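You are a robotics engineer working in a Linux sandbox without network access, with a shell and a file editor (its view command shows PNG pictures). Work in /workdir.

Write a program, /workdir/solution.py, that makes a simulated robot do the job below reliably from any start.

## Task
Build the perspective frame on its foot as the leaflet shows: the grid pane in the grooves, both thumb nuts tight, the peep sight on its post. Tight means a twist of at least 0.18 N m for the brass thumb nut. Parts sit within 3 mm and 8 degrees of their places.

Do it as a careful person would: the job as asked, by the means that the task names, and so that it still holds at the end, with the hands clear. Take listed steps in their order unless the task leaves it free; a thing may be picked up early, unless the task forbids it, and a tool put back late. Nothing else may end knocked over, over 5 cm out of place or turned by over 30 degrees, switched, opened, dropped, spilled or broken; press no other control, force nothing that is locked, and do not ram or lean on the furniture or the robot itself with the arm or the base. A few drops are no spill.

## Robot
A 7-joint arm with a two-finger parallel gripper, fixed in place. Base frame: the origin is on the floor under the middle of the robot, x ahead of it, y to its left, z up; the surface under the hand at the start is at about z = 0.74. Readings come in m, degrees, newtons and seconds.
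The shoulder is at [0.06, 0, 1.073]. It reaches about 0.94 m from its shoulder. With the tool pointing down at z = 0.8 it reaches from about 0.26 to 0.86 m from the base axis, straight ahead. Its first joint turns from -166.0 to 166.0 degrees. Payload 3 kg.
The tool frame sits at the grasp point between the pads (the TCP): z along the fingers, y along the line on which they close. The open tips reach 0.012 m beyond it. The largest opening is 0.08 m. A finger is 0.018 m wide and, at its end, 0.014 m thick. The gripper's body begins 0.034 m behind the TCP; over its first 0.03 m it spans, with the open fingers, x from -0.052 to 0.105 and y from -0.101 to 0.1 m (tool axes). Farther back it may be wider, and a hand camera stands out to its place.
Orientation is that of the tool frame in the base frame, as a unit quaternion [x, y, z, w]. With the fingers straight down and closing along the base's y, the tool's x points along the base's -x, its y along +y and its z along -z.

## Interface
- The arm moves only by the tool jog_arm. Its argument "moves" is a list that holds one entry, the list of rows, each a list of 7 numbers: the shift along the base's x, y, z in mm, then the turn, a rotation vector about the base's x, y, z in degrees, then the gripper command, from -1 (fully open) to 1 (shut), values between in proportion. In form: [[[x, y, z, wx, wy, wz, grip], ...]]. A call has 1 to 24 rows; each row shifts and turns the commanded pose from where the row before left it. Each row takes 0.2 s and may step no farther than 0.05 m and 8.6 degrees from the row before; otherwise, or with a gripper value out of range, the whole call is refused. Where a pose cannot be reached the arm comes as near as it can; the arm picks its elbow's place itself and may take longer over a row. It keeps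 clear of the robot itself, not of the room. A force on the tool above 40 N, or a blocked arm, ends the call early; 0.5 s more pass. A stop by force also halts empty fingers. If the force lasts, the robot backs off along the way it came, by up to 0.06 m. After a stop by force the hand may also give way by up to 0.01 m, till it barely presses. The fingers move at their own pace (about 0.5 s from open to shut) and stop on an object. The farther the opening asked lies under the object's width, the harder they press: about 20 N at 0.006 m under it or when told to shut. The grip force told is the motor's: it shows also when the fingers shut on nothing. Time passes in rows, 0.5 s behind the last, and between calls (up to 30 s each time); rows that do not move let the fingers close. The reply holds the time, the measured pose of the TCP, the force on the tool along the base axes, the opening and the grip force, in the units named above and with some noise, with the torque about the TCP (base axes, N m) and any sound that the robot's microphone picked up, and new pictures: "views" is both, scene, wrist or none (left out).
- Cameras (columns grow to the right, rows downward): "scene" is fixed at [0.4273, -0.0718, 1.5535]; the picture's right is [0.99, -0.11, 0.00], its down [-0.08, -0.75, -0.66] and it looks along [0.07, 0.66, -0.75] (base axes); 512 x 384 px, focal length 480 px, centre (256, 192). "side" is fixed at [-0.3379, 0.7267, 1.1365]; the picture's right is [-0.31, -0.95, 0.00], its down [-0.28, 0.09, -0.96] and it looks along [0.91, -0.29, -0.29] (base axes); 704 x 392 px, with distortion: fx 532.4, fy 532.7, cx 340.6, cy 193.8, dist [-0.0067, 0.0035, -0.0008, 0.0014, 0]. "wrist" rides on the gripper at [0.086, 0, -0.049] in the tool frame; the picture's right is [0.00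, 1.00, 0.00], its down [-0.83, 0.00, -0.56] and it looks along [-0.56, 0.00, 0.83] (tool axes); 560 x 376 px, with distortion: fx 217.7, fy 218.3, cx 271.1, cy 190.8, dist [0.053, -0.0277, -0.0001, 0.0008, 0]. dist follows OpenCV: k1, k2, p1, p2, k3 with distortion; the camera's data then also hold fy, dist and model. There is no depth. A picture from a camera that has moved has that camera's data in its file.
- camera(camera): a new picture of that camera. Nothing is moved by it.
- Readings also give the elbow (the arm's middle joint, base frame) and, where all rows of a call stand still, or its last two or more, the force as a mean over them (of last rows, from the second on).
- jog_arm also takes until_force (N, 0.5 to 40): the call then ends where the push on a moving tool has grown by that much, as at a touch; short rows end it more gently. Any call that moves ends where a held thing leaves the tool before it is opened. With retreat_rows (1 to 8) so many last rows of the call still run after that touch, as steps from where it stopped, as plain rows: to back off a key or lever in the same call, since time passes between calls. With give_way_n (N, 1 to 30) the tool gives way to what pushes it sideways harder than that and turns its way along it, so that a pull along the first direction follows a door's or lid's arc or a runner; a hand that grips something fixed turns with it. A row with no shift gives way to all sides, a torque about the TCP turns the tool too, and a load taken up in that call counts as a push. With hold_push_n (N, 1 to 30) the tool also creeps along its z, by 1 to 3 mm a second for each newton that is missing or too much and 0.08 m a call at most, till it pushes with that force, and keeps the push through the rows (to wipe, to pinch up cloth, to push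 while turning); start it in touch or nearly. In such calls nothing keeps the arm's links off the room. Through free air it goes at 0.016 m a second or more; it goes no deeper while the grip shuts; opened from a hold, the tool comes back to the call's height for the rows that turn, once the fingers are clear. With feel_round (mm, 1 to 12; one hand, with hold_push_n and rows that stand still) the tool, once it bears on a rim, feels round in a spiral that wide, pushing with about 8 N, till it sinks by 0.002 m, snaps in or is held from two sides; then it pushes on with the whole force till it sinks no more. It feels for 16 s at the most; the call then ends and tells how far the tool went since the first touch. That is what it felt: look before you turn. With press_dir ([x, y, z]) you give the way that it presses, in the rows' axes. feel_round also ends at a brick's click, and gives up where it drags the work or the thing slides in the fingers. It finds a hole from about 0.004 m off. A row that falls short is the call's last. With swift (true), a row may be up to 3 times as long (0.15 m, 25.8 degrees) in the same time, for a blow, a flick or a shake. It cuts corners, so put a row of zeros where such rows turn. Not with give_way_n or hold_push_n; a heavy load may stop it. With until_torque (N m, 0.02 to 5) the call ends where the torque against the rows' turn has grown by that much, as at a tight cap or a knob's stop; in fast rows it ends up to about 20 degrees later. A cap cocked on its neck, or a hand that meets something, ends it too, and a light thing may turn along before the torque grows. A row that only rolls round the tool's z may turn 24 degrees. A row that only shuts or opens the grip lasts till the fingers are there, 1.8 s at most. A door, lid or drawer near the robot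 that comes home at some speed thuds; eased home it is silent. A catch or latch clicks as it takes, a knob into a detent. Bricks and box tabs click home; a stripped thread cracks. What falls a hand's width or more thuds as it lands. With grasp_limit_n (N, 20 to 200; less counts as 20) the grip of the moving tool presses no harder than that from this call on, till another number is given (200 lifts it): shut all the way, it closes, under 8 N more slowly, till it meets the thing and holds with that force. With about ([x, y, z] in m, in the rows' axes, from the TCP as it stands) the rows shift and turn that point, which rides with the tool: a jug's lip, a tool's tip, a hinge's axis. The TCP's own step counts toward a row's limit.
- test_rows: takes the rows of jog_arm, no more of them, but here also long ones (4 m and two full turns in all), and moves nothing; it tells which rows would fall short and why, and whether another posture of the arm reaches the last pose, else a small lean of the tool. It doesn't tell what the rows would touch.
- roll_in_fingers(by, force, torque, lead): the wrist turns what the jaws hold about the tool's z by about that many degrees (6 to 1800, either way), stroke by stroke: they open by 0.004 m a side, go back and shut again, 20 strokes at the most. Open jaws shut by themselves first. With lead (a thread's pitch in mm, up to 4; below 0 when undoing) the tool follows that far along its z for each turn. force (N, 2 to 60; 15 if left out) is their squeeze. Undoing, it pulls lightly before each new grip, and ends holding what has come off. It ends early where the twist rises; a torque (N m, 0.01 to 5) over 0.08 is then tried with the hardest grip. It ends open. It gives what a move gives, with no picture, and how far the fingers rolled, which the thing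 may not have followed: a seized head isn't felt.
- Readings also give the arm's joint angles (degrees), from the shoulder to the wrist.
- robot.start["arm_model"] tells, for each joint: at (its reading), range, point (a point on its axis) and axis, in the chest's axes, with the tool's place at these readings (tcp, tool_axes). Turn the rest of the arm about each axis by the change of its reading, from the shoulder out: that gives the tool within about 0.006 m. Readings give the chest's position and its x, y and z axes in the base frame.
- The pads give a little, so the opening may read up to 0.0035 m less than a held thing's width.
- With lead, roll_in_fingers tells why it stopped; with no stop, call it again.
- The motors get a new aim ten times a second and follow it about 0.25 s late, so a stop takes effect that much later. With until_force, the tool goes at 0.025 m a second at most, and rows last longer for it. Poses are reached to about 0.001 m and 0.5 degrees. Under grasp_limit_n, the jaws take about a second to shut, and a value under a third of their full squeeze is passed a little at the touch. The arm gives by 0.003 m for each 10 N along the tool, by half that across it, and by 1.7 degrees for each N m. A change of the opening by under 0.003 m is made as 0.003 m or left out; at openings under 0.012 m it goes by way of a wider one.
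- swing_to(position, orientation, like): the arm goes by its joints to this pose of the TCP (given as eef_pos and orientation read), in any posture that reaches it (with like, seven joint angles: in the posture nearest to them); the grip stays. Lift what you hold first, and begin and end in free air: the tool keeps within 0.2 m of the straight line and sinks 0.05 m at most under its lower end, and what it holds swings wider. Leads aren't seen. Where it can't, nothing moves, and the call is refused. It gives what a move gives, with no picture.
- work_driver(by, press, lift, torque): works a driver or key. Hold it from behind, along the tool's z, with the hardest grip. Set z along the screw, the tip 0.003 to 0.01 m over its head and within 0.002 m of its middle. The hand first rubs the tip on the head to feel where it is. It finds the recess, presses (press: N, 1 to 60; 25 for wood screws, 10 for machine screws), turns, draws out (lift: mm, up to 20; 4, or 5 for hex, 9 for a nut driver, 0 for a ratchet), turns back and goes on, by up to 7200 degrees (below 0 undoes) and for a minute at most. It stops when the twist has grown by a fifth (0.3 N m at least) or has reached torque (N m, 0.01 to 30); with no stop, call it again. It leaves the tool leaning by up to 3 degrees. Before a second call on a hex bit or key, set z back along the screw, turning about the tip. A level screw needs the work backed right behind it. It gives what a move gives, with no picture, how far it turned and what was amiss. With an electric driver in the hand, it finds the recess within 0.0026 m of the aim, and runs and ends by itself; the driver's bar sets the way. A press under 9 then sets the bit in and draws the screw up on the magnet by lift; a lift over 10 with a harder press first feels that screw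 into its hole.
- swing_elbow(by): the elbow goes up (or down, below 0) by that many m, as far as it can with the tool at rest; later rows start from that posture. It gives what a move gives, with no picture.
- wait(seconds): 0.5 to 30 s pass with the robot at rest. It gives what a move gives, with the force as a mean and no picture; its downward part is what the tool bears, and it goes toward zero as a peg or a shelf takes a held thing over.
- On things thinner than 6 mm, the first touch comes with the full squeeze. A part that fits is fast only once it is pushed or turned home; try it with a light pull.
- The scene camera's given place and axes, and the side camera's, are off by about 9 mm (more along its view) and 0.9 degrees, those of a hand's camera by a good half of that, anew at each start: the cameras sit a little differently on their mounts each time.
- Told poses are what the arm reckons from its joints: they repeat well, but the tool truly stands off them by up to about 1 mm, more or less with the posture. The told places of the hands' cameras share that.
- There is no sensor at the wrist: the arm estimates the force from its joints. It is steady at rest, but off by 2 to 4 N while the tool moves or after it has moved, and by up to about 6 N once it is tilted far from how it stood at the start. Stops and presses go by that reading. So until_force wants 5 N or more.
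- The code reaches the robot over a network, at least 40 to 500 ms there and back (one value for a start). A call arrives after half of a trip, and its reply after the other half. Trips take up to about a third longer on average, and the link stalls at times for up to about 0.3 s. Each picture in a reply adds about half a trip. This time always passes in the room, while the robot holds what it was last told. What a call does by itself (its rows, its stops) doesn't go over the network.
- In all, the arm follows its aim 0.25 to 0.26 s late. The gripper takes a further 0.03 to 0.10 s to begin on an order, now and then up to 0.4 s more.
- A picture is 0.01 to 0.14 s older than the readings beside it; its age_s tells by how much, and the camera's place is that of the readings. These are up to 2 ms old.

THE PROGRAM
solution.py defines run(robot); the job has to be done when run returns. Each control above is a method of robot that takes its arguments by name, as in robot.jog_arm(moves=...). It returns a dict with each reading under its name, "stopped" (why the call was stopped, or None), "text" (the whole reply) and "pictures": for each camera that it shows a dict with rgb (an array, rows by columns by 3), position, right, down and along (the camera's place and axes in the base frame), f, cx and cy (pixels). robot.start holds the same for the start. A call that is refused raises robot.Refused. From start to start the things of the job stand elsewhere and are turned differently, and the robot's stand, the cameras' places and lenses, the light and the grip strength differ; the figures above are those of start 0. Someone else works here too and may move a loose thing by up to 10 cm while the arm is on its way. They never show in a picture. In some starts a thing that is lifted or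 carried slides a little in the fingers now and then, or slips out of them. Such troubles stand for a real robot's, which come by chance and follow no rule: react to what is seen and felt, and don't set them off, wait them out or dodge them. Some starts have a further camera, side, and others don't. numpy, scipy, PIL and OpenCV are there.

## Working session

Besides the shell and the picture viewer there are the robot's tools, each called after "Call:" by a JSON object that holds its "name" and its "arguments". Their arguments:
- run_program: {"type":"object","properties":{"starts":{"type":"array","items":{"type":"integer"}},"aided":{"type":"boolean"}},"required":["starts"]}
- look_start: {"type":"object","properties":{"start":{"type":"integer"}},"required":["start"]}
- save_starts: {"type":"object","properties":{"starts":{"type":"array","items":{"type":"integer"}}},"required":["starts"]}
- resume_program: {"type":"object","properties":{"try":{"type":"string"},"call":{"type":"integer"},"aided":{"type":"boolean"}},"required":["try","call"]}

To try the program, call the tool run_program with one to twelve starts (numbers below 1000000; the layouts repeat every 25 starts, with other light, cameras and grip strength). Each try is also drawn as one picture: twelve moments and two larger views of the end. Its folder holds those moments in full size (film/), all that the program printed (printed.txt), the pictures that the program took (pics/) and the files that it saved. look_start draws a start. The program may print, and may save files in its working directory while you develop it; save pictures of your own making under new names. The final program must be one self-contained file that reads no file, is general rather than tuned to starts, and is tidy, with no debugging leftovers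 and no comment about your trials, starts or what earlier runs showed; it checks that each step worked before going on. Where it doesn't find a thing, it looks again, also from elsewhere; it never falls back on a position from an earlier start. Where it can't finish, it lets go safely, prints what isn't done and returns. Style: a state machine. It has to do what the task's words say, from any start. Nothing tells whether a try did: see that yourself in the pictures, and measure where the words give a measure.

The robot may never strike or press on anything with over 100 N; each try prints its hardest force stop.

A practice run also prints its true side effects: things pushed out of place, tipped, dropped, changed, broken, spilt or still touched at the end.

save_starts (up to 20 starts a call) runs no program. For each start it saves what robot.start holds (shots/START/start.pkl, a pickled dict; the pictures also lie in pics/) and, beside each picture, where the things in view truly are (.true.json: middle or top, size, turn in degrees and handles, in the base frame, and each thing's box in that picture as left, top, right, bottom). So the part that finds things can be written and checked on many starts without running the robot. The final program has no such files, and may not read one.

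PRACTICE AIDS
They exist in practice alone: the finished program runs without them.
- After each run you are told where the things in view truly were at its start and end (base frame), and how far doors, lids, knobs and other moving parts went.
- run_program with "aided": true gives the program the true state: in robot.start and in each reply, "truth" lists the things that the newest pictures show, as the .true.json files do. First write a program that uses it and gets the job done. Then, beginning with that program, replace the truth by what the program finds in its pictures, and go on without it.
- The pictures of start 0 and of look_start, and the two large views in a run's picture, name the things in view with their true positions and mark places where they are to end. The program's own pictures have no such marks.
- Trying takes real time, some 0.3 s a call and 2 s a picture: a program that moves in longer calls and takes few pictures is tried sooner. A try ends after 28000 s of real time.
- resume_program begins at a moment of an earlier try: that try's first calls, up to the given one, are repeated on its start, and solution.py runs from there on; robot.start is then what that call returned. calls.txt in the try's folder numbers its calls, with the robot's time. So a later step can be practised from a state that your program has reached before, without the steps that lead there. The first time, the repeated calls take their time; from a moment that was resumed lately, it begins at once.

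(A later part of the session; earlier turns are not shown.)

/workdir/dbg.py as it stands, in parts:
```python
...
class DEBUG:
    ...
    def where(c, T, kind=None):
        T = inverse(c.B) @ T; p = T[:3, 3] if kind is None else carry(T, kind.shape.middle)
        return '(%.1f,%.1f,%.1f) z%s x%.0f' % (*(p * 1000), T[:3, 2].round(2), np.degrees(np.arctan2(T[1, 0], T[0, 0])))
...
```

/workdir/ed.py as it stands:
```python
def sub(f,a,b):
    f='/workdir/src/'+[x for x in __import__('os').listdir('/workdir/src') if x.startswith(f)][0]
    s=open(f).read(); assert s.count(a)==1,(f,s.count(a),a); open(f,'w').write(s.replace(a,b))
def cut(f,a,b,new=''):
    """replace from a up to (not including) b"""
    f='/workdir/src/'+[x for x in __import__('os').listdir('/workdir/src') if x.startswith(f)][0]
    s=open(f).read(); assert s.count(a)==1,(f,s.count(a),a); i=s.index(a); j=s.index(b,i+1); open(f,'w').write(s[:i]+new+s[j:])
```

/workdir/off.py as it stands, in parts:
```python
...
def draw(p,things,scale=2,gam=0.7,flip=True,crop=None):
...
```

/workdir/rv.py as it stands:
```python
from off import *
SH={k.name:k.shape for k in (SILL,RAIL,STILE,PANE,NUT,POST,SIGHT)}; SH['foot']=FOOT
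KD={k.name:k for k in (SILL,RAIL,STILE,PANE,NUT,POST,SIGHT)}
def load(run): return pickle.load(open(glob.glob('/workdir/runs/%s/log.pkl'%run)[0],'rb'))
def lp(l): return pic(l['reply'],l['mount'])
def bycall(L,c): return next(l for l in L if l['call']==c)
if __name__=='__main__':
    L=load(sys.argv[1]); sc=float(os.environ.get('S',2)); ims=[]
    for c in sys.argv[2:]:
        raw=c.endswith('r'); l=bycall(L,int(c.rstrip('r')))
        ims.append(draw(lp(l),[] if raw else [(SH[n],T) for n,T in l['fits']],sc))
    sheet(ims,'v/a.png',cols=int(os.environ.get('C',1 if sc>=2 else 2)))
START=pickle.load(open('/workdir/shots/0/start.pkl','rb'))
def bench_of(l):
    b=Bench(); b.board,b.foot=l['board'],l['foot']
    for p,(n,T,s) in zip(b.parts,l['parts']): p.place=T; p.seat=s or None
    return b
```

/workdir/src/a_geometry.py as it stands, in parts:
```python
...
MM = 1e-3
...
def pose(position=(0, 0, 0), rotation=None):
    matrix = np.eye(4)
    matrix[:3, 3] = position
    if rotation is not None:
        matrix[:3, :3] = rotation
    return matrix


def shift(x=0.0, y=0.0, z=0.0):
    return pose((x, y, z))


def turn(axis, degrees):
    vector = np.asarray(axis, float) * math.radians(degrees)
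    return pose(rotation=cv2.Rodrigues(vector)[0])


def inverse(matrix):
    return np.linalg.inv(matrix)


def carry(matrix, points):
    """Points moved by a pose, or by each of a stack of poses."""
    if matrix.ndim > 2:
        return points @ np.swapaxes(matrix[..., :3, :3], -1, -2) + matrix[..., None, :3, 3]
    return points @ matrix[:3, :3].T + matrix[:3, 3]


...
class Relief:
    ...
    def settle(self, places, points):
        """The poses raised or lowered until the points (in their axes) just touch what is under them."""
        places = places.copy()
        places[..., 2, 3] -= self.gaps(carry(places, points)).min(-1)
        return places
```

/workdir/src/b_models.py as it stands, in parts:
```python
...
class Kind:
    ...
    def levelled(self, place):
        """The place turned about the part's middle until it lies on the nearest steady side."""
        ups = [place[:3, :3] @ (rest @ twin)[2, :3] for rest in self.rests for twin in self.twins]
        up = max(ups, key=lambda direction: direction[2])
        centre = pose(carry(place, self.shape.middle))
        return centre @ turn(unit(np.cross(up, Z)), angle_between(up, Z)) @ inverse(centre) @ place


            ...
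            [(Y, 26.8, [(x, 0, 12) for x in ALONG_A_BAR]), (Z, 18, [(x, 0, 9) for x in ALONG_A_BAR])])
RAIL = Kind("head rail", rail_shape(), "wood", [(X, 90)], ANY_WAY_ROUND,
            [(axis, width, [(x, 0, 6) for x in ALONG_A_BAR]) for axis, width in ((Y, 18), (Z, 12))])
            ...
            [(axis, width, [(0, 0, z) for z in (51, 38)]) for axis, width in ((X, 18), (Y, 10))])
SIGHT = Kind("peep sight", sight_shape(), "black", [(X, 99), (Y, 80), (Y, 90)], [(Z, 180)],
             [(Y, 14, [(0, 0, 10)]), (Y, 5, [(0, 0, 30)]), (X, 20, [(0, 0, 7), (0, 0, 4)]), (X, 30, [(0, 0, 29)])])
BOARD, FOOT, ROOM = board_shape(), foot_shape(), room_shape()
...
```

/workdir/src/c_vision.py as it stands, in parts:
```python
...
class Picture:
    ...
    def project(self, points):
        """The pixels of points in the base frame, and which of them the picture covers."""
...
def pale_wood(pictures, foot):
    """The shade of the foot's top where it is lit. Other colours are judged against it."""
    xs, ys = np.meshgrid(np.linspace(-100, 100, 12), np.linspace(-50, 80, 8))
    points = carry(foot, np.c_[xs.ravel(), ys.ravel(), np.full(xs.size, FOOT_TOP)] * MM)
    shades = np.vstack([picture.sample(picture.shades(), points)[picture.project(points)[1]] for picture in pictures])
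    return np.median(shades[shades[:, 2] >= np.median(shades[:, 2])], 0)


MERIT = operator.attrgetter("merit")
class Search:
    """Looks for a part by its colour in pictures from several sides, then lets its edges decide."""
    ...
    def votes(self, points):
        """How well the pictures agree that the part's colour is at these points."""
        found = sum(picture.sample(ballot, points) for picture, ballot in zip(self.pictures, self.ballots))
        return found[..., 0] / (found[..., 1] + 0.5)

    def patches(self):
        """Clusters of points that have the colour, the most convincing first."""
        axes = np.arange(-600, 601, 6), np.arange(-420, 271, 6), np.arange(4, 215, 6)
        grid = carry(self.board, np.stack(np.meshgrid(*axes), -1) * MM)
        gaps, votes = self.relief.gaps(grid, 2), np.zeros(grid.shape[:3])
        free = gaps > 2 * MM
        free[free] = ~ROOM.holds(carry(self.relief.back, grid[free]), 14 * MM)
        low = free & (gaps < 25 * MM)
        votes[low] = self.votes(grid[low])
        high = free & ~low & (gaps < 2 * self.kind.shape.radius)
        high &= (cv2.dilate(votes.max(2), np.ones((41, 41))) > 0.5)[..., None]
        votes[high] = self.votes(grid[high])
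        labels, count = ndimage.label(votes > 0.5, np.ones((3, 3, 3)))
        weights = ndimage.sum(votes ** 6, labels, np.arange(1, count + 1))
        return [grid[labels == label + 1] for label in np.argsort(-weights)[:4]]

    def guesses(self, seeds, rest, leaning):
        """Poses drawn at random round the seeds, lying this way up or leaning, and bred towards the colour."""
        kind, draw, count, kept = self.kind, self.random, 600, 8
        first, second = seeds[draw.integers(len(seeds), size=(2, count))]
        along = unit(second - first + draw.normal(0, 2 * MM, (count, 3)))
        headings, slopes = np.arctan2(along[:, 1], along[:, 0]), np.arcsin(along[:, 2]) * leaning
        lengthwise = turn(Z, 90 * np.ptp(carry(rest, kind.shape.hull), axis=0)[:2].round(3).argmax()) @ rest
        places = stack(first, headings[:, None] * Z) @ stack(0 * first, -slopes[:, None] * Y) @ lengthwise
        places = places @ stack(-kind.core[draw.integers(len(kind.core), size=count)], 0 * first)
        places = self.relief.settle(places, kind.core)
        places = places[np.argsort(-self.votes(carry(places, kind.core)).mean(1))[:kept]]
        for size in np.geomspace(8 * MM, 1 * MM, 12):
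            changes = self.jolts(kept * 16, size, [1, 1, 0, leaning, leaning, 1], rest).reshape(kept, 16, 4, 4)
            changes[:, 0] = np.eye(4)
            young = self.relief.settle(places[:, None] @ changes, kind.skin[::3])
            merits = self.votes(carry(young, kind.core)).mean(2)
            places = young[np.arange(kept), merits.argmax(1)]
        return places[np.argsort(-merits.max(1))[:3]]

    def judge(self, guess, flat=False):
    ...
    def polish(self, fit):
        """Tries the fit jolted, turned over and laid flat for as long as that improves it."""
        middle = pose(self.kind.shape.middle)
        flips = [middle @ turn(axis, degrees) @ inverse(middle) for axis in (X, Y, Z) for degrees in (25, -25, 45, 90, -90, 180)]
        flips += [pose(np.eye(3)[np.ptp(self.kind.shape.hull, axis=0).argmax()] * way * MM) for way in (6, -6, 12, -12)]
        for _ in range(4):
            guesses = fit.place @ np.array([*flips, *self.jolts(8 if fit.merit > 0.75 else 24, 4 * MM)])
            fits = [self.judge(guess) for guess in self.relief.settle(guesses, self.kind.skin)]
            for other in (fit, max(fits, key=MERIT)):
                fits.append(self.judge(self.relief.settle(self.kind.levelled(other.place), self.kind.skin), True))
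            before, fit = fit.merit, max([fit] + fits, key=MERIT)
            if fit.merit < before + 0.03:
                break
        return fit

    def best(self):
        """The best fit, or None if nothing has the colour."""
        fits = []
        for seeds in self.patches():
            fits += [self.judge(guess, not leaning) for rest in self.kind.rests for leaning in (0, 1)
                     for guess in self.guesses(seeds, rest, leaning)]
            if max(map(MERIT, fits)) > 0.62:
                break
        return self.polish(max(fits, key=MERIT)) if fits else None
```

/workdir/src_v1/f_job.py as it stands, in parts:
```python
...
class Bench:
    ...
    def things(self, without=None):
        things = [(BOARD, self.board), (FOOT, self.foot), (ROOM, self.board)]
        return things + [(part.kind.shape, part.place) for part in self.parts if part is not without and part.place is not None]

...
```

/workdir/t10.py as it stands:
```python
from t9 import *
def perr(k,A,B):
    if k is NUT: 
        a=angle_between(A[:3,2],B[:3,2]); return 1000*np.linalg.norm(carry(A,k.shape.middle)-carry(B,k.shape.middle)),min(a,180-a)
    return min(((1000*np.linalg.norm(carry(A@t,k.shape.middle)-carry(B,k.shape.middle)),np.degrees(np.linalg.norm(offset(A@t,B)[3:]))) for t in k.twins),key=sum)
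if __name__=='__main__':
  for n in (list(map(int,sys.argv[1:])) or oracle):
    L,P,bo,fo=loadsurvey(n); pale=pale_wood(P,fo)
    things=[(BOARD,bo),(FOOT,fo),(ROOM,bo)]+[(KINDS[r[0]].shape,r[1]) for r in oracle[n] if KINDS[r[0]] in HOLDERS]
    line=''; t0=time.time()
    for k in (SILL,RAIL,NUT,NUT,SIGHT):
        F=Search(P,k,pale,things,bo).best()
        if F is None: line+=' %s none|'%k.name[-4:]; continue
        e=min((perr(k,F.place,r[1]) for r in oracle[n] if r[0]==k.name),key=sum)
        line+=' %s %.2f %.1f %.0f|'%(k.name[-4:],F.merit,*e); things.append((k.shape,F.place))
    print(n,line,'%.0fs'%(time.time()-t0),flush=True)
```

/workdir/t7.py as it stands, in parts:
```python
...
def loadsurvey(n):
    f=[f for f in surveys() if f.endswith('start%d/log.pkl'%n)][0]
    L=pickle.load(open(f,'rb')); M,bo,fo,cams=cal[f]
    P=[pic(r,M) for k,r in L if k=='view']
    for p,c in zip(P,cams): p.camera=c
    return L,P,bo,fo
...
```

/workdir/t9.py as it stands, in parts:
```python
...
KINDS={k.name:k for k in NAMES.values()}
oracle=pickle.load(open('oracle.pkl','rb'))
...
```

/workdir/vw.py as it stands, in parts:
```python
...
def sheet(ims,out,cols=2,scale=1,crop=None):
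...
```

View /workdir/v/a.png

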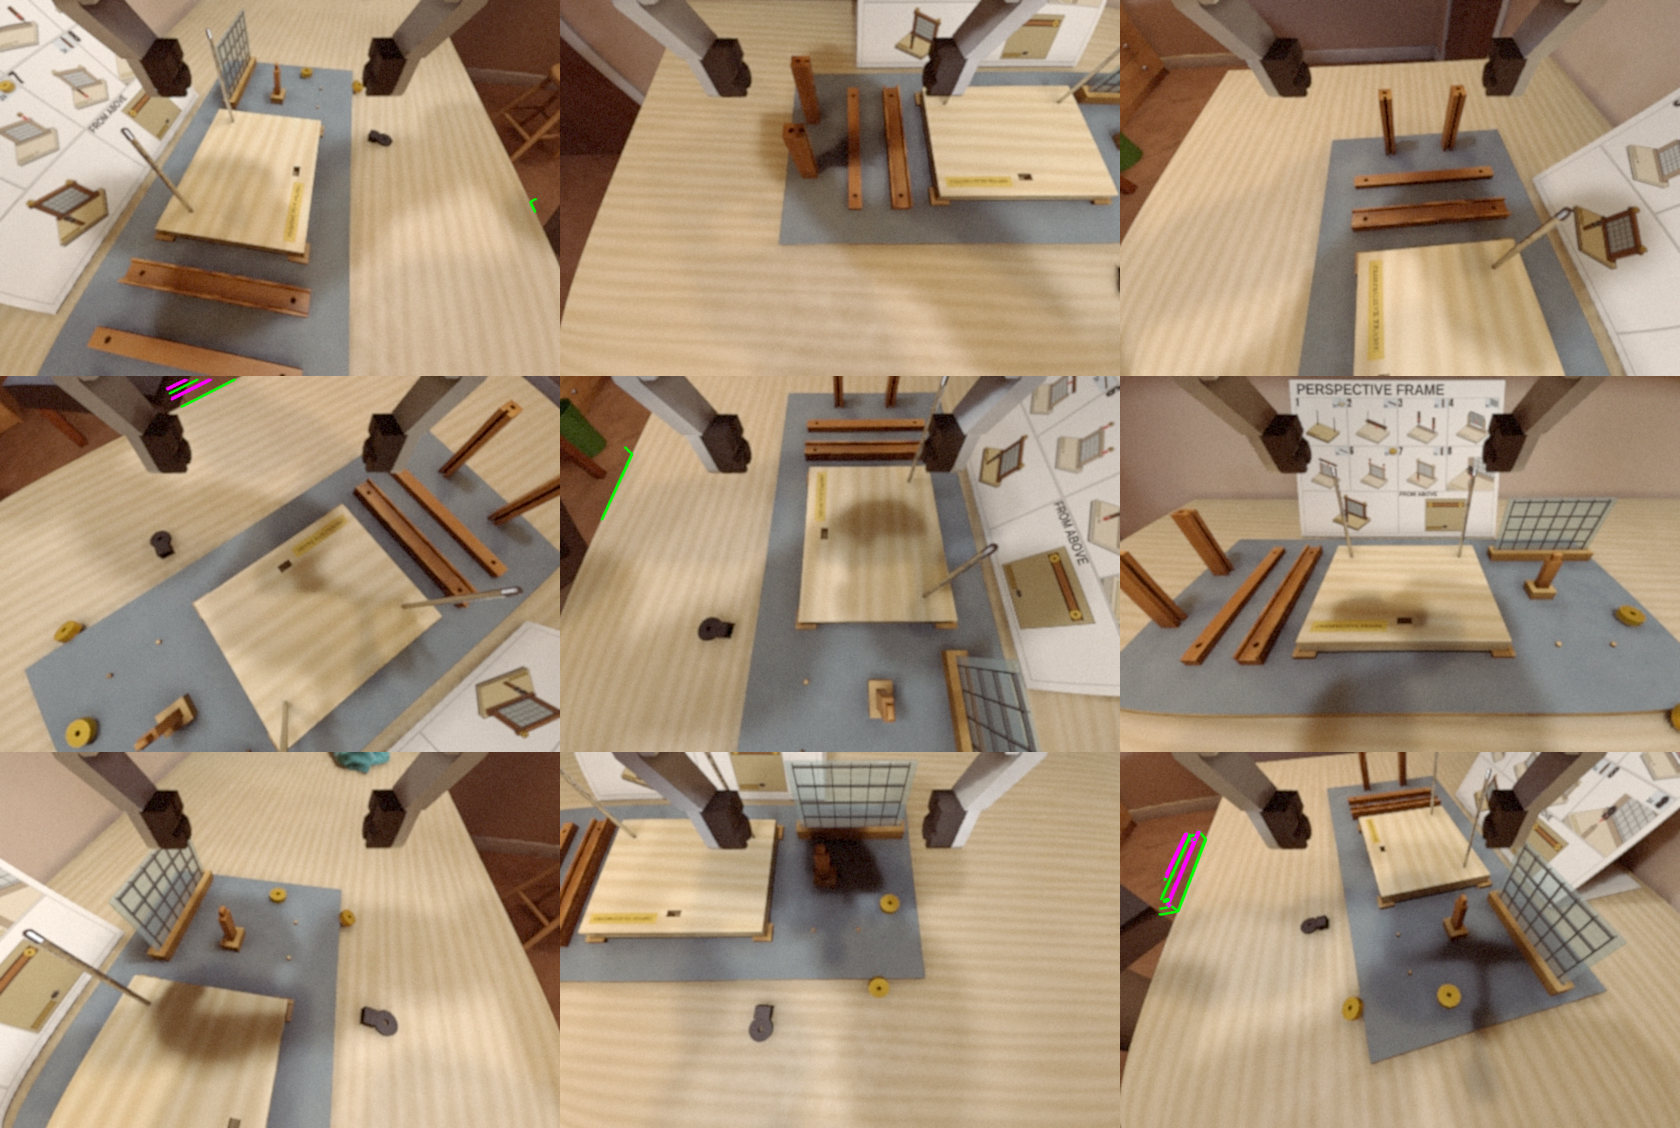

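```bash
cd /workdir && cat > e1.py <<'EOF'
from ed import *
sub('c','''        weights = ndimage.sum(votes ** 6, labels, np.arange(1, count + 1))
        return [grid[labels == label + 1] for label in np.argsort(-weights)[:4]]''','''        weights = ndimage.sum(votes ** 6, labels, np.arange(count + 1))
        weights[[0, *labels[0].ravel(), *labels[:, [0, -1]].ravel()]] = 0
        return [grid[labels == label] for label in np.argsort(-weights)[:4] if weights[label] > 0]''')
sub('c','''"""Clusters of points that have the colour, the most convincing first."""''','''"""Clusters of points that have the colour, the most convincing first. The floor's run off the table."""''')
sub('c','np.arange(-600, 601, 6), np.arange(-420, 271, 6)','np.arange(-570, 571, 6), np.arange(-402, 271, 6)')
EOF
python e1.py && cat > t18.py <<'EOF'
from rv import *
L=load('018_start61'); ls=[l for l in L if 194<l['call']<=213]; P=[lp(l) for l in ls]; b=bench_of(ls[0]); DEBUG.B=b.board
t0=time.time(); S=Search(P,RAIL,ls[0]['pale'],b.things(),b.board)
for s in S.patches():
    q=carry(inverse(b.board),s)*1000; print(len(s),q.min(0).round(),q.max(0).round(), (S.votes(s)**6).sum())
F=S.best(); print(F.merit,F.support,DEBUG.where(F.place,RAIL),time.time()-t0)
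sheet([draw(p,[(RAIL.shape,F.place)],1) for p in P],'v/a.png',3)
EOF
(python t10.py 101 102 105 111 113 115 121 122 123 > /tmp/a.txt 2>&1 & python t18.py; wait; cat /tmp/a.txt)
```

```text
281 [-90. -18.  40.] [-48.  42. 136.] 41.432478724879715
101 [-72.  42. 130.] [-48.  90. 202.] 9.608761469991743
10 [-84. 162.  52.] [-78. 180.  82.] 0.4803299227267027
2 [-72. 162. 202.] [-72. 168. 202.] 0.17558299039780514
0.8738335857502545 0.8738335857502545 (-60.3,38.8,133.6) z[-0.   -0.86  0.5 ] x-96 3.9867053031921387
101  sill 0.92 0.2 1| rail 1.00 0.2 1|  nut 0.91 0.2 1|  nut 0.83 0.0 0| ight 0.86 0.2 0| 24s
102  sill 0.82 0.5 1| rail 0.73 3.6 50|  nut 0.80 0.1 0|  nut 0.81 0.3 0| ight 0.80 0.1 1| 27s
105  sill 0.90 0.5 2| rail 0.75 0.1 0|  nut 0.87 0.1 0|  nut 0.82 0.1 0| ight 0.88 0.1 0| 21s
111  sill 0.92 0.6 2| rail 0.90 0.1 0|  nut 0.91 0.2 0|  nut 0.88 0.1 0| ight 0.42 875.8 59| 21s
113  sill 0.88 0.3 1| rail 0.97 0.1 0|  nut 0.84 0.1 0|  nut 0.80 0.3 2| ight 0.86 0.3 0| 21s
115  sill 0.90 0.4 1| rail 0.94 0.3 1|  nut 0.92 0.2 1|  nut 0.82 0.3 1| ight 0.86 0.1 0| 20s
121  sill 0.83 0.6 1| rail 0.81 6.6 2|  nut 0.73 2.3 3|  nut 0.79 0.2 2| ight 0.89 0.1 0| 30s
122  sill 0.82 0.7 1| rail 0.97 0.1 1|  nut 0.85 0.1 0|  nut 0.87 0.3 1| ight 0.81 0.1 1| 20s
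123  sill 0.92 0.5 2| rail 1.01 0.1 0|  nut 0.89 0.3 1|  nut 0.33 368.2 84| ight 0.88 0.0 0| 22s
```

View /workdir/v/a.png

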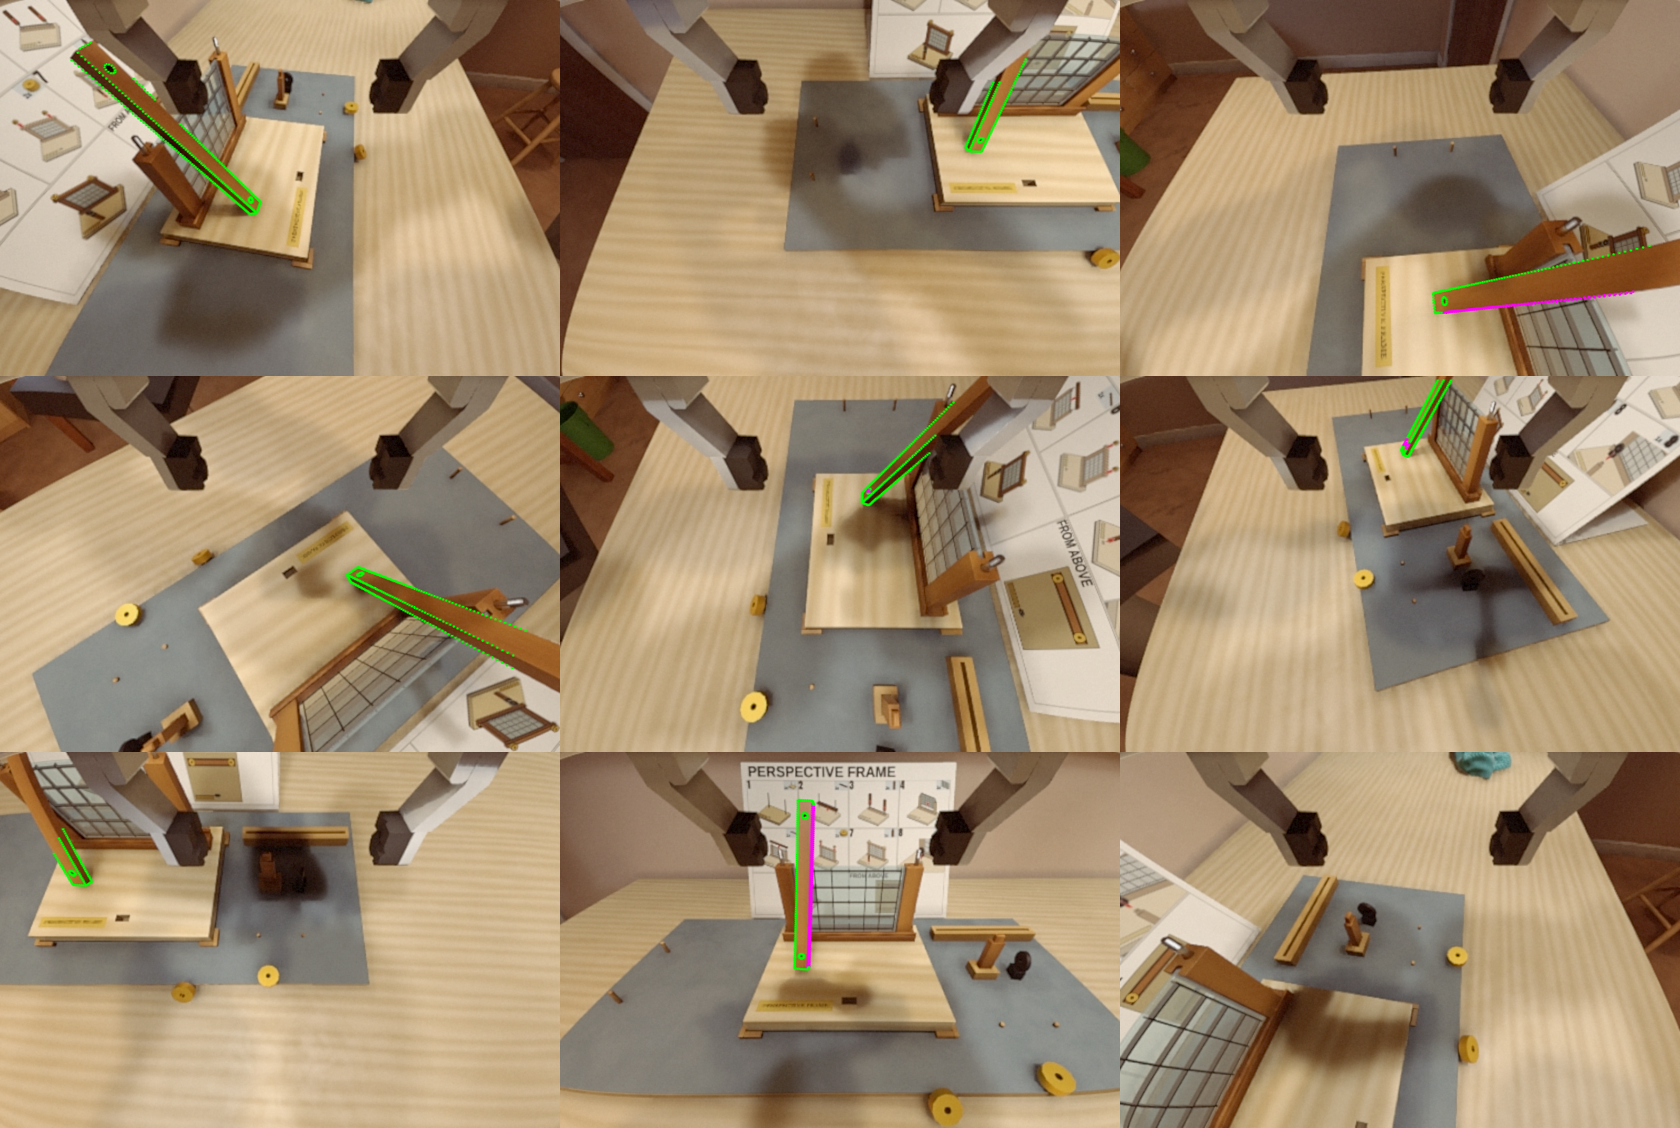

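```bash
cd /workdir && cat > t17.py <<'EOF'
from t10 import *
def one(n,name):
    k=KINDS[name]
    L,P,bo,fo=loadsurvey(n); pale=pale_wood(P,fo); DEBUG.B=bo
    things=[(BOARD,bo),(FOOT,fo),(ROOM,bo)]+[(KINDS[r[0]].shape,r[1]) for r in oracle[n] if r[0]!=name]
    S=Search(P,k,pale,things,bo)
    for s in S.patches():
        q=carry(inverse(bo),s)*1000; print(' ',len(s),q.min(0).round(),q.max(0).round(), (S.votes(s)**6).sum().round(1))
    o=[r[1] for r in oracle[n] if r[0]==name][0]; J=S.judge(o); print(' oracle %.2f %.2f votes %.2f'%(J.merit,J.support,S.votes(carry(o,k.core)).mean()),DEBUG.where(o,k))
    for seed in range(4):
        S.random=np.random.default_rng(seed)
        F=S.best(); print(' ',n,'%.2f %.2f %.0f'%(F.merit,F.support,F.amount),DEBUG.where(F.place,k))
one(111,'peep sight'); one(121,'head rail'); one(102,'head rail')
EOF
python t17.py
```

```text
  218 [222. -18.  16.] [288.  30.  58.] 44.8
  3 [-528.  216.   40.] [-516.  222.   46.] 0.1
  1 [216. -12.  70.] [216. -12.  70.] 0.0
  1 [-558. -102.   46.] [-558. -102.   46.] 0.0
 oracle 0.61 0.61 votes 0.81 (248.0,-3.2,34.9) z[-0.  0.  1.] x-100
  111 0.46 0.46 24 (-617.2,-117.9,22.4) z[-0.09 -0.07  0.99] x-97
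  111 0.48 0.48 21 (-606.4,-114.7,23.8) z[0.37 0.2  0.91] x-80
  111 0.40 0.40 12 (-608.4,-124.6,22.6) z[-0.34 -0.19 -0.92] x-166
  111 0.52 0.52 24 (-618.7,-111.9,21.6) z[-0.15 -0.13  0.98] x-99
  1940 [-402. -318.   94.] [-168. -228.  190.] 168.2
  595 [-282. -198.    4.] [-210.   18.   52.] 137.2
  233 [-258. -174.  130.] [-246. -102.  214.] 19.9
  118 [-402. -312.  142.] [-294. -228.  196.] 9.9
 oracle 0.88 0.88 votes 0.82 (-250.2,-89.4,18.8) z[ 0.03 -0.01  1.  ] x-99
  121 0.92 0.87 598 (-250.0,-89.4,18.7) z[ 0. -0.  1.] x-99
  121 0.81 0.76 591 (-251.0,-96.0,18.7) z[ 0. -0.  1.] x-99
  121 0.81 0.76 591 (-251.0,-96.0,18.7) z[ 0. -0.  1.] x-99
  121 0.92 0.87 598 (-250.0,-89.4,18.7) z[ 0. -0.  1.] x-99
  919 [-282. -186.    4.] [ -60. -138.   88.] 268.8
  1650 [-390. -306.  100.] [-168. -222.  190.] 142.1
  1185 [-114. -300.  106.] [  60. -192.  214.] 95.4
  124 [-258. -180.  130.] [-174. -174.  214.] 14.1
 oracle 0.85 0.85 votes 0.88 (-168.0,-166.9,13.9) z[-0.   -0.38  0.92] x-174
  102 0.86 0.86 586 (-168.0,-166.9,13.9) z[-0.   -0.38  0.93] x6
  102 0.85 0.85 657 (-168.0,-166.9,13.9) z[ 0.    0.38 -0.92] x-174
  102 0.85 0.85 657 (-168.0,-166.9,13.9) z[ 0.    0.38 -0.92] x6
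  102 0.85 0.85 657 (-168.0,-166.9,13.9) z[ 0.    0.38 -0.92] x-174
```

```bash
cd /workdir && cat > e1.py <<'EOF'
from ed import *
sub('c','''weights = ndimage.sum(votes ** 6, labels, np.arange(count + 1))''','''weights = ndimage.sum(low * votes ** 6, labels, np.arange(count + 1))''')
sub('c','if weights[label] > 0]','if weights[label] > 0.7]')
EOF
python e1.py; cat > t19.py <<'EOF'
from t10 import *
n=121;name='head rail';k=KINDS[name]
L,P,bo,fo=loadsurvey(n); pale=pale_wood(P,fo); DEBUG.B=bo
things=[(BOARD,bo),(FOOT,fo),(ROOM,bo)]+[(KINDS[r[0]].shape,r[1]) for r in oracle[n] if r[0]!=name]
S=Search(P,k,pale,things,bo); o=k.levelled([r[1] for r in oracle[n] if r[0]==name][0])
for d in (-8,-6,-4,-2,0,2,4,6,8):
    g=S.relief.settle(o@shift(d*MM),k.skin); F=S.judge(g); G=S.judge(g,True); print(d,DEBUG.where(g,k),'%.2f'%F.merit,DEBUG.where(F.place,k),'%.2f'%G.merit,DEBUG.where(G.place,k))
EOF
python t19.py
```

```text
-8 (-248.9,-81.5,18.0) z[ 0. -0.  1.] x-99 0.77 (-249.1,-82.9,18.8) z[ 0.03 -0.01  1.  ] x-99 0.81 (-249.0,-82.9,18.8) z[ 0. -0.  1.] x-99
-6 (-249.2,-83.5,18.0) z[ 0. -0.  1.] x-99 0.77 (-249.2,-83.1,18.8) z[ 0.03 -0.01  1.  ] x-99 0.81 (-249.1,-83.4,18.8) z[ 0. -0.  1.] x-99
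-4 (-249.6,-85.5,18.0) z[ 0. -0.  1.] x-99 0.88 (-250.1,-89.4,18.8) z[ 0.03 -0.01  1.  ] x-99 0.92 (-250.0,-89.4,18.7) z[ 0. -0.  1.] x-99
-2 (-249.9,-87.4,18.0) z[ 0. -0.  1.] x-99 0.88 (-250.2,-89.4,18.8) z[ 0.03 -0.01  1.  ] x-99 0.92 (-250.0,-89.4,18.7) z[ 0. -0.  1.] x-99
0 (-250.2,-89.4,18.0) z[ 0. -0.  1.] x-99 0.88 (-250.2,-89.4,18.8) z[ 0.03 -0.01  1.  ] x-99 0.92 (-250.0,-89.4,18.7) z[ 0. -0.  1.] x-99
2 (-250.5,-91.4,18.0) z[ 0. -0.  1.] x-99 0.88 (-250.2,-89.4,18.8) z[ 0.03 -0.01  1.  ] x-99 0.92 (-250.0,-89.4,18.7) z[ 0. -0.  1.] x-99
4 (-250.8,-93.4,18.0) z[ 0. -0.  1.] x-99 0.88 (-250.2,-89.4,18.8) z[ 0.03 -0.01  1.  ] x-99 0.92 (-250.0,-89.4,18.7) z[ 0. -0.  1.] x-99
6 (-251.1,-95.4,18.0) z[ 0. -0.  1.] x-99 0.77 (-251.2,-96.0,18.8) z[ 0.03 -0.01  1.  ] x-99 0.81 (-251.0,-96.0,18.8) z[ 0. -0.  1.] x-99
8 (-251.4,-97.3,18.0) z[ 0. -0.  1.] x-99 0.77 (-251.2,-96.0,18.8) z[ 0.03 -0.01  1.  ] x-99 0.81 (-251.0,-96.1,18.7) z[ 0. -0.  1.] x-99
```

```bash
cd /workdir && cat > e1.py <<'EOF'
from ed import *
sub('c','''        for _ in range(4):
            guesses = fit.place''','''        for _ in range(7):
            guesses = fit.place''')
sub('c','''            before, fit = fit.merit, max([fit] + fits, key=MERIT)
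            if fit.merit < before + 0.03:
                break''','''            before, fit = fit, max([fit] + fits, key=MERIT)
            if np.abs(fit.place - before.place)[:3].max() < 2 * MM or fit.merit < before.merit + 0.005:
                break''')
cut('c','''        fits = []
        for seeds in self.patches''','\0' if 0 else '''        return self.polish(max(fits''','''        fits = []
        for seeds in self.patches():
            fits += [self.judge(guess, not leaning) for rest in self.kind.rests for leaning in (0, 1)
                     for guess in self.guesses(seeds, rest, leaning)]
            if max(map(MERIT, fits)) > 0.7:
                break
        polished = []
        for fit in sorted(fits, key=MERIT, reverse=True)[:3]:
            polished.append(self.polish(fit))
            if polished[-1].merit > 0.8:
                break
''')
sub('c','return self.polish(max(fits, key=MERIT)) if fits else None','return max(polished, key=MERIT, default=None)')
EOF
python e1.py; python t17.py | grep -v "^  [0-9]* \["
```

```text
 oracle 0.61 0.61 votes 0.81 (248.0,-3.2,34.9) z[-0.  0.  1.] x-100
  111 0.65 0.61 141 (248.0,-3.1,34.7) z[ 0. -0.  1.] x80
  111 0.29 0.29 144 (259.7,2.8,21.7) z[ 0.9   0.43 -0.05] x-66
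  111 0.28 0.28 150 (258.0,2.6,23.2) z[0.88 0.47 0.04] x119
  111 0.33 0.33 187 (244.1,-8.6,34.9) z[ 0.28 -0.13 -0.95] x171
 oracle 0.88 0.88 votes 0.82 (-250.2,-89.4,18.8) z[ 0.03 -0.01  1.  ] x-99
  121 0.92 0.87 598 (-250.0,-89.4,18.7) z[ 0. -0.  1.] x-99
  121 0.92 0.87 598 (-250.0,-89.4,18.7) z[ 0. -0.  1.] x-99
  121 0.92 0.87 598 (-250.0,-89.4,18.7) z[ 0. -0.  1.] x-99
  121 0.92 0.87 598 (-250.0,-89.4,18.7) z[ 0. -0.  1.] x-99
 oracle 0.85 0.85 votes 0.88 (-168.0,-166.9,13.9) z[-0.   -0.38  0.92] x-174
  102 0.85 0.85 571 (-168.0,-166.9,13.9) z[-0.   -0.38  0.93] x6
  102 0.85 0.85 657 (-168.0,-166.9,13.9) z[ 0.    0.38 -0.92] x-174
  102 0.85 0.85 688 (-168.0,-166.9,14.0) z[-0.   -0.38  0.92] x6
  102 0.85 0.85 657 (-168.0,-166.9,13.9) z[ 0.    0.38 -0.92] x-174
```

```bash
cd /workdir && cat > t19.py <<'EOF'
from t10 import *
n=111;name='peep sight';k=KINDS[name]
L,P,bo,fo=loadsurvey(n); pale=pale_wood(P,fo); DEBUG.B=bo
things=[(BOARD,bo),(FOOT,fo),(ROOM,bo)]+[(KINDS[r[0]].shape,r[1]) for r in oracle[n] if r[0]!=name]
S=Search(P,k,pale,things,bo); o=[r[1] for r in oracle[n] if r[0]==name][0]; c=carry(o,k.shape.middle)
ims=[];ims2=[]
for p,b in zip(P,S.ballots):
    if p.project(c)[1]:
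        ims.append(draw(p,[],3,crop=(c,45)))
        q=types.SimpleNamespace(rgb=(np.dstack([b[...,0],b[...,0],1-b[...,1]])*255).astype(np.uint8),project=p.project); ims2.append(draw(q,[],3,crop=(c,45)))
sheet(ims+ims2,'v/a.png',len(ims))
EOF
python t19.py
```

```text
(no output)
```

View /workdir/v/a.png

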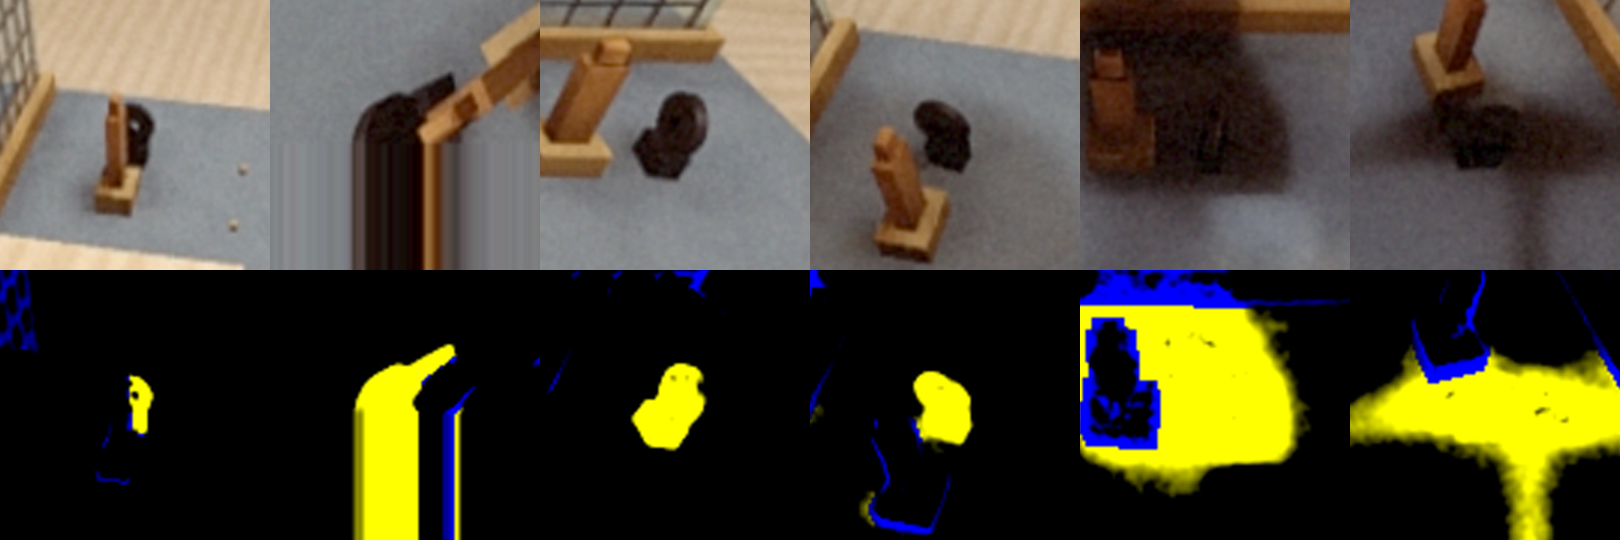

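```bash
cd /workdir && cat > t19.py <<'EOF'
from t10 import *
n=111;name='peep sight';k=KINDS[name]
L,P,bo,fo=loadsurvey(n); pale=pale_wood(P,fo); DEBUG.B=bo
things=[(BOARD,bo),(FOOT,fo),(ROOM,bo)]+[(KINDS[r[0]].shape,r[1]) for r in oracle[n] if r[0]!=name]
S=Search(P,k,pale,things,bo); o=[r[1] for r in oracle[n] if r[0]==name][0]; c=carry(o,k.shape.middle)
seeds=S.patches()[0]
for i in range(3):
  for g in S.guesses(seeds,k.rests[0],0):
    F=S.judge(g,True); print(DEBUG.where(g,k),'%.2f'%S.votes(carry(g,k.core)).mean(),'%.2f'%F.merit,DEBUG.where(F.place,k))
EOF
python t19.py
```

```text
(248.2,-5.1,34.0) z[ 0. -0.  1.] x42 0.84 0.22 (248.7,-4.9,34.2) z[ 0. -0.  1.] x44
(247.7,-5.0,34.0) z[ 0. -0.  1.] x41 0.84 0.18 (248.4,-5.0,34.2) z[ 0. -0.  1.] x39
(247.3,-4.7,34.0) z[ 0. -0.  1.] x34 0.84 0.20 (249.0,-4.7,34.1) z[ 0. -0.  1.] x32
(247.8,-5.2,34.0) z[ 0. -0.  1.] x42 0.84 0.21 (248.6,-4.9,34.2) z[ 0. -0.  1.] x43
(247.2,-4.8,34.0) z[ 0. -0.  1.] x34 0.84 0.21 (249.0,-4.6,34.1) z[ 0. -0.  1.] x32
(247.4,-4.2,34.0) z[ 0. -0.  1.] x32 0.84 0.19 (248.8,-4.2,33.9) z[ 0. -0.  1.] x30
(247.5,-4.2,34.0) z[ 0. -0.  1.] x34 0.85 0.19 (248.9,-4.4,34.0) z[ 0. -0.  1.] x34
(247.5,-4.5,34.0) z[ 0. -0.  1.] x36 0.84 0.20 (248.9,-4.3,34.0) z[ 0. -0.  1.] x35
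(248.2,-5.3,34.0) z[ 0. -0.  1.] x44 0.84 0.22 (248.7,-4.5,34.1) z[ 0. -0.  1.] x49
```

```bash
cd /workdir && cat > e1.py <<'EOF'
from ed import *
sub('c','''        return places[np.argsort(-merits.max(1))[:3]]
''','''        places = places[np.argsort(-merits.max(1))[:3]]
        middle = pose(carry(places[0], kind.shape.middle))
        turns = range(30, 360, 30) if kind.shape.radius < 35 * MM and not leaning else ()
        return [*places, *(middle @ turn(Z, degrees) @ inverse(middle) @ places[0] for degrees in turns)]
''')
EOF
python e1.py; python t17.py | grep -v "^  [0-9]* \[" | head -5; (python t10.py 100 101 102 103 104 105 106 107 108 109 110 111 > /tmp/a.txt 2>&1 & python t10.py 112 113 114 115 116 118 119 120 121 122 123 124; wait; cat /tmp/a.txt)
```

```text
 oracle 0.61 0.61 votes 0.81 (248.0,-3.2,34.9) z[-0.  0.  1.] x-100
  111 0.67 0.63 139 (248.0,-3.1,34.7) z[ 0. -0.  1.] x80
  111 0.65 0.61 141 (248.0,-3.1,34.7) z[ 0. -0.  1.] x80
  111 0.65 0.61 140 (248.0,-3.1,34.7) z[ 0. -0.  1.] x80
  111 0.66 0.63 138 (248.0,-3.1,34.7) z[ 0. -0.  1.] x80
112  sill 0.94 0.4 1| rail 0.93 0.2 0|  nut 0.92 0.1 1|  nut 0.92 0.2 1| ight 0.87 0.1 0| 31s
113  sill 0.88 0.3 1| rail 0.97 0.1 0|  nut 0.84 0.1 0|  nut 0.80 0.3 2| ight 0.86 0.3 0| 37s
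114  sill 0.93 0.4 2| rail 0.95 0.0 0|  nut 0.94 0.2 1|  nut 0.95 0.1 1| ight 0.87 0.1 0| 25s
115  sill 0.90 0.4 1| rail 0.94 0.3 1|  nut 0.93 0.2 1|  nut 0.82 0.3 1| ight 0.86 0.1 0| 29s
116  sill 0.85 0.3 2| rail 0.99 0.0 0|  nut 0.90 0.3 0|  nut 0.81 0.1 0| ight 0.86 0.1 0| 33s
118  sill 0.91 0.4 1| rail 1.01 0.0 0|  nut 0.93 0.2 0|  nut 0.90 0.3 1| ight 0.61 0.2 1| 33s
119  sill 0.94 0.5 2| rail 1.00 0.1 0|  nut 0.91 0.4 0|  nut 0.89 0.5 0| ight 0.91 0.1 0| 32s
120  sill 0.92 0.5 2| rail 1.01 0.1 0|  nut 0.94 0.2 0|  nut 0.83 0.1 0| ight 0.88 0.0 0| 29s
121  sill 0.83 0.6 1| rail 0.92 0.1 2|  nut 0.73 2.3 3|  nut 0.80 0.1 1| ight 0.89 0.1 0| 40s
122  sill 0.82 0.7 1| rail 0.97 0.1 1|  nut 0.88 0.3 1|  nut 0.85 0.1 0| ight 0.81 0.1 1| 24s
123  sill 0.92 0.5 2| rail 1.01 0.1 0|  nut 0.90 0.3 1|  nut 0.34 368.3 84| ight 0.88 0.0 0| 43s
124  sill 0.93 0.9 1| rail 1.01 0.1 0|  nut 0.91 0.2 1|  nut 0.92 0.3 1| ight 0.86 0.0 0| 32s
100  sill 0.83 0.5 1| rail 0.99 0.1 1|  nut 0.84 0.3 1|  nut 0.87 0.6 1| ight 0.80 0.1 1| 29s
101  sill 0.92 0.2 1| rail 1.00 0.2 1|  nut 0.92 0.2 1|  nut 0.83 0.0 0| ight 0.86 0.2 0| 34s
102  sill 0.82 0.5 1| rail 0.85 0.0 0|  nut 0.81 0.1 0|  nut 0.81 0.3 0| ight 0.80 0.1 1| 44s
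103  sill 0.88 0.3 1| rail 1.00 0.1 1|  nut 0.88 0.1 1|  nut 0.87 0.4 4| ight 0.84 0.1 0| 33s
104  sill 0.88 0.2 0| rail 0.98 0.0 0|  nut 0.85 0.1 1|  nut 0.91 0.3 1| ight 0.80 0.3 0| 25s
105  sill 0.90 0.5 2| rail 0.75 0.1 0|  nut 0.87 0.1 0|  nut 0.82 0.1 0| ight 0.88 0.1 0| 36s
106  sill 0.93 0.4 1| rail 1.01 0.0 0|  nut 0.91 0.2 1|  nut 0.91 0.2 0| ight 0.88 0.1 1| 24s
107  sill 0.93 0.3 1| rail 0.98 0.0 0|  nut 0.91 0.2 1|  nut 0.87 1.3 8| ight 0.89 0.2 0| 33s
108  sill 0.91 0.5 2| rail 0.77 0.3 0|  nut 0.90 0.1 0|  nut 0.92 0.2 0| ight 0.88 0.1 0| 42s
109  sill 0.88 1.9 7| rail 0.98 0.0 0|  nut 0.84 0.1 0|  nut 0.81 0.3 0| ight 0.78 0.4 0| 35s
110  sill 0.91 0.4 1| rail 1.00 0.0 0|  nut 0.89 0.1 0|  nut 0.86 0.1 4| ight 0.85 0.0 0| 36s
111  sill 0.92 0.6 2| rail 0.90 0.1 0|  nut 0.92 0.2 0|  nut 0.88 0.1 0| ight 0.65 0.2 0| 38s
```

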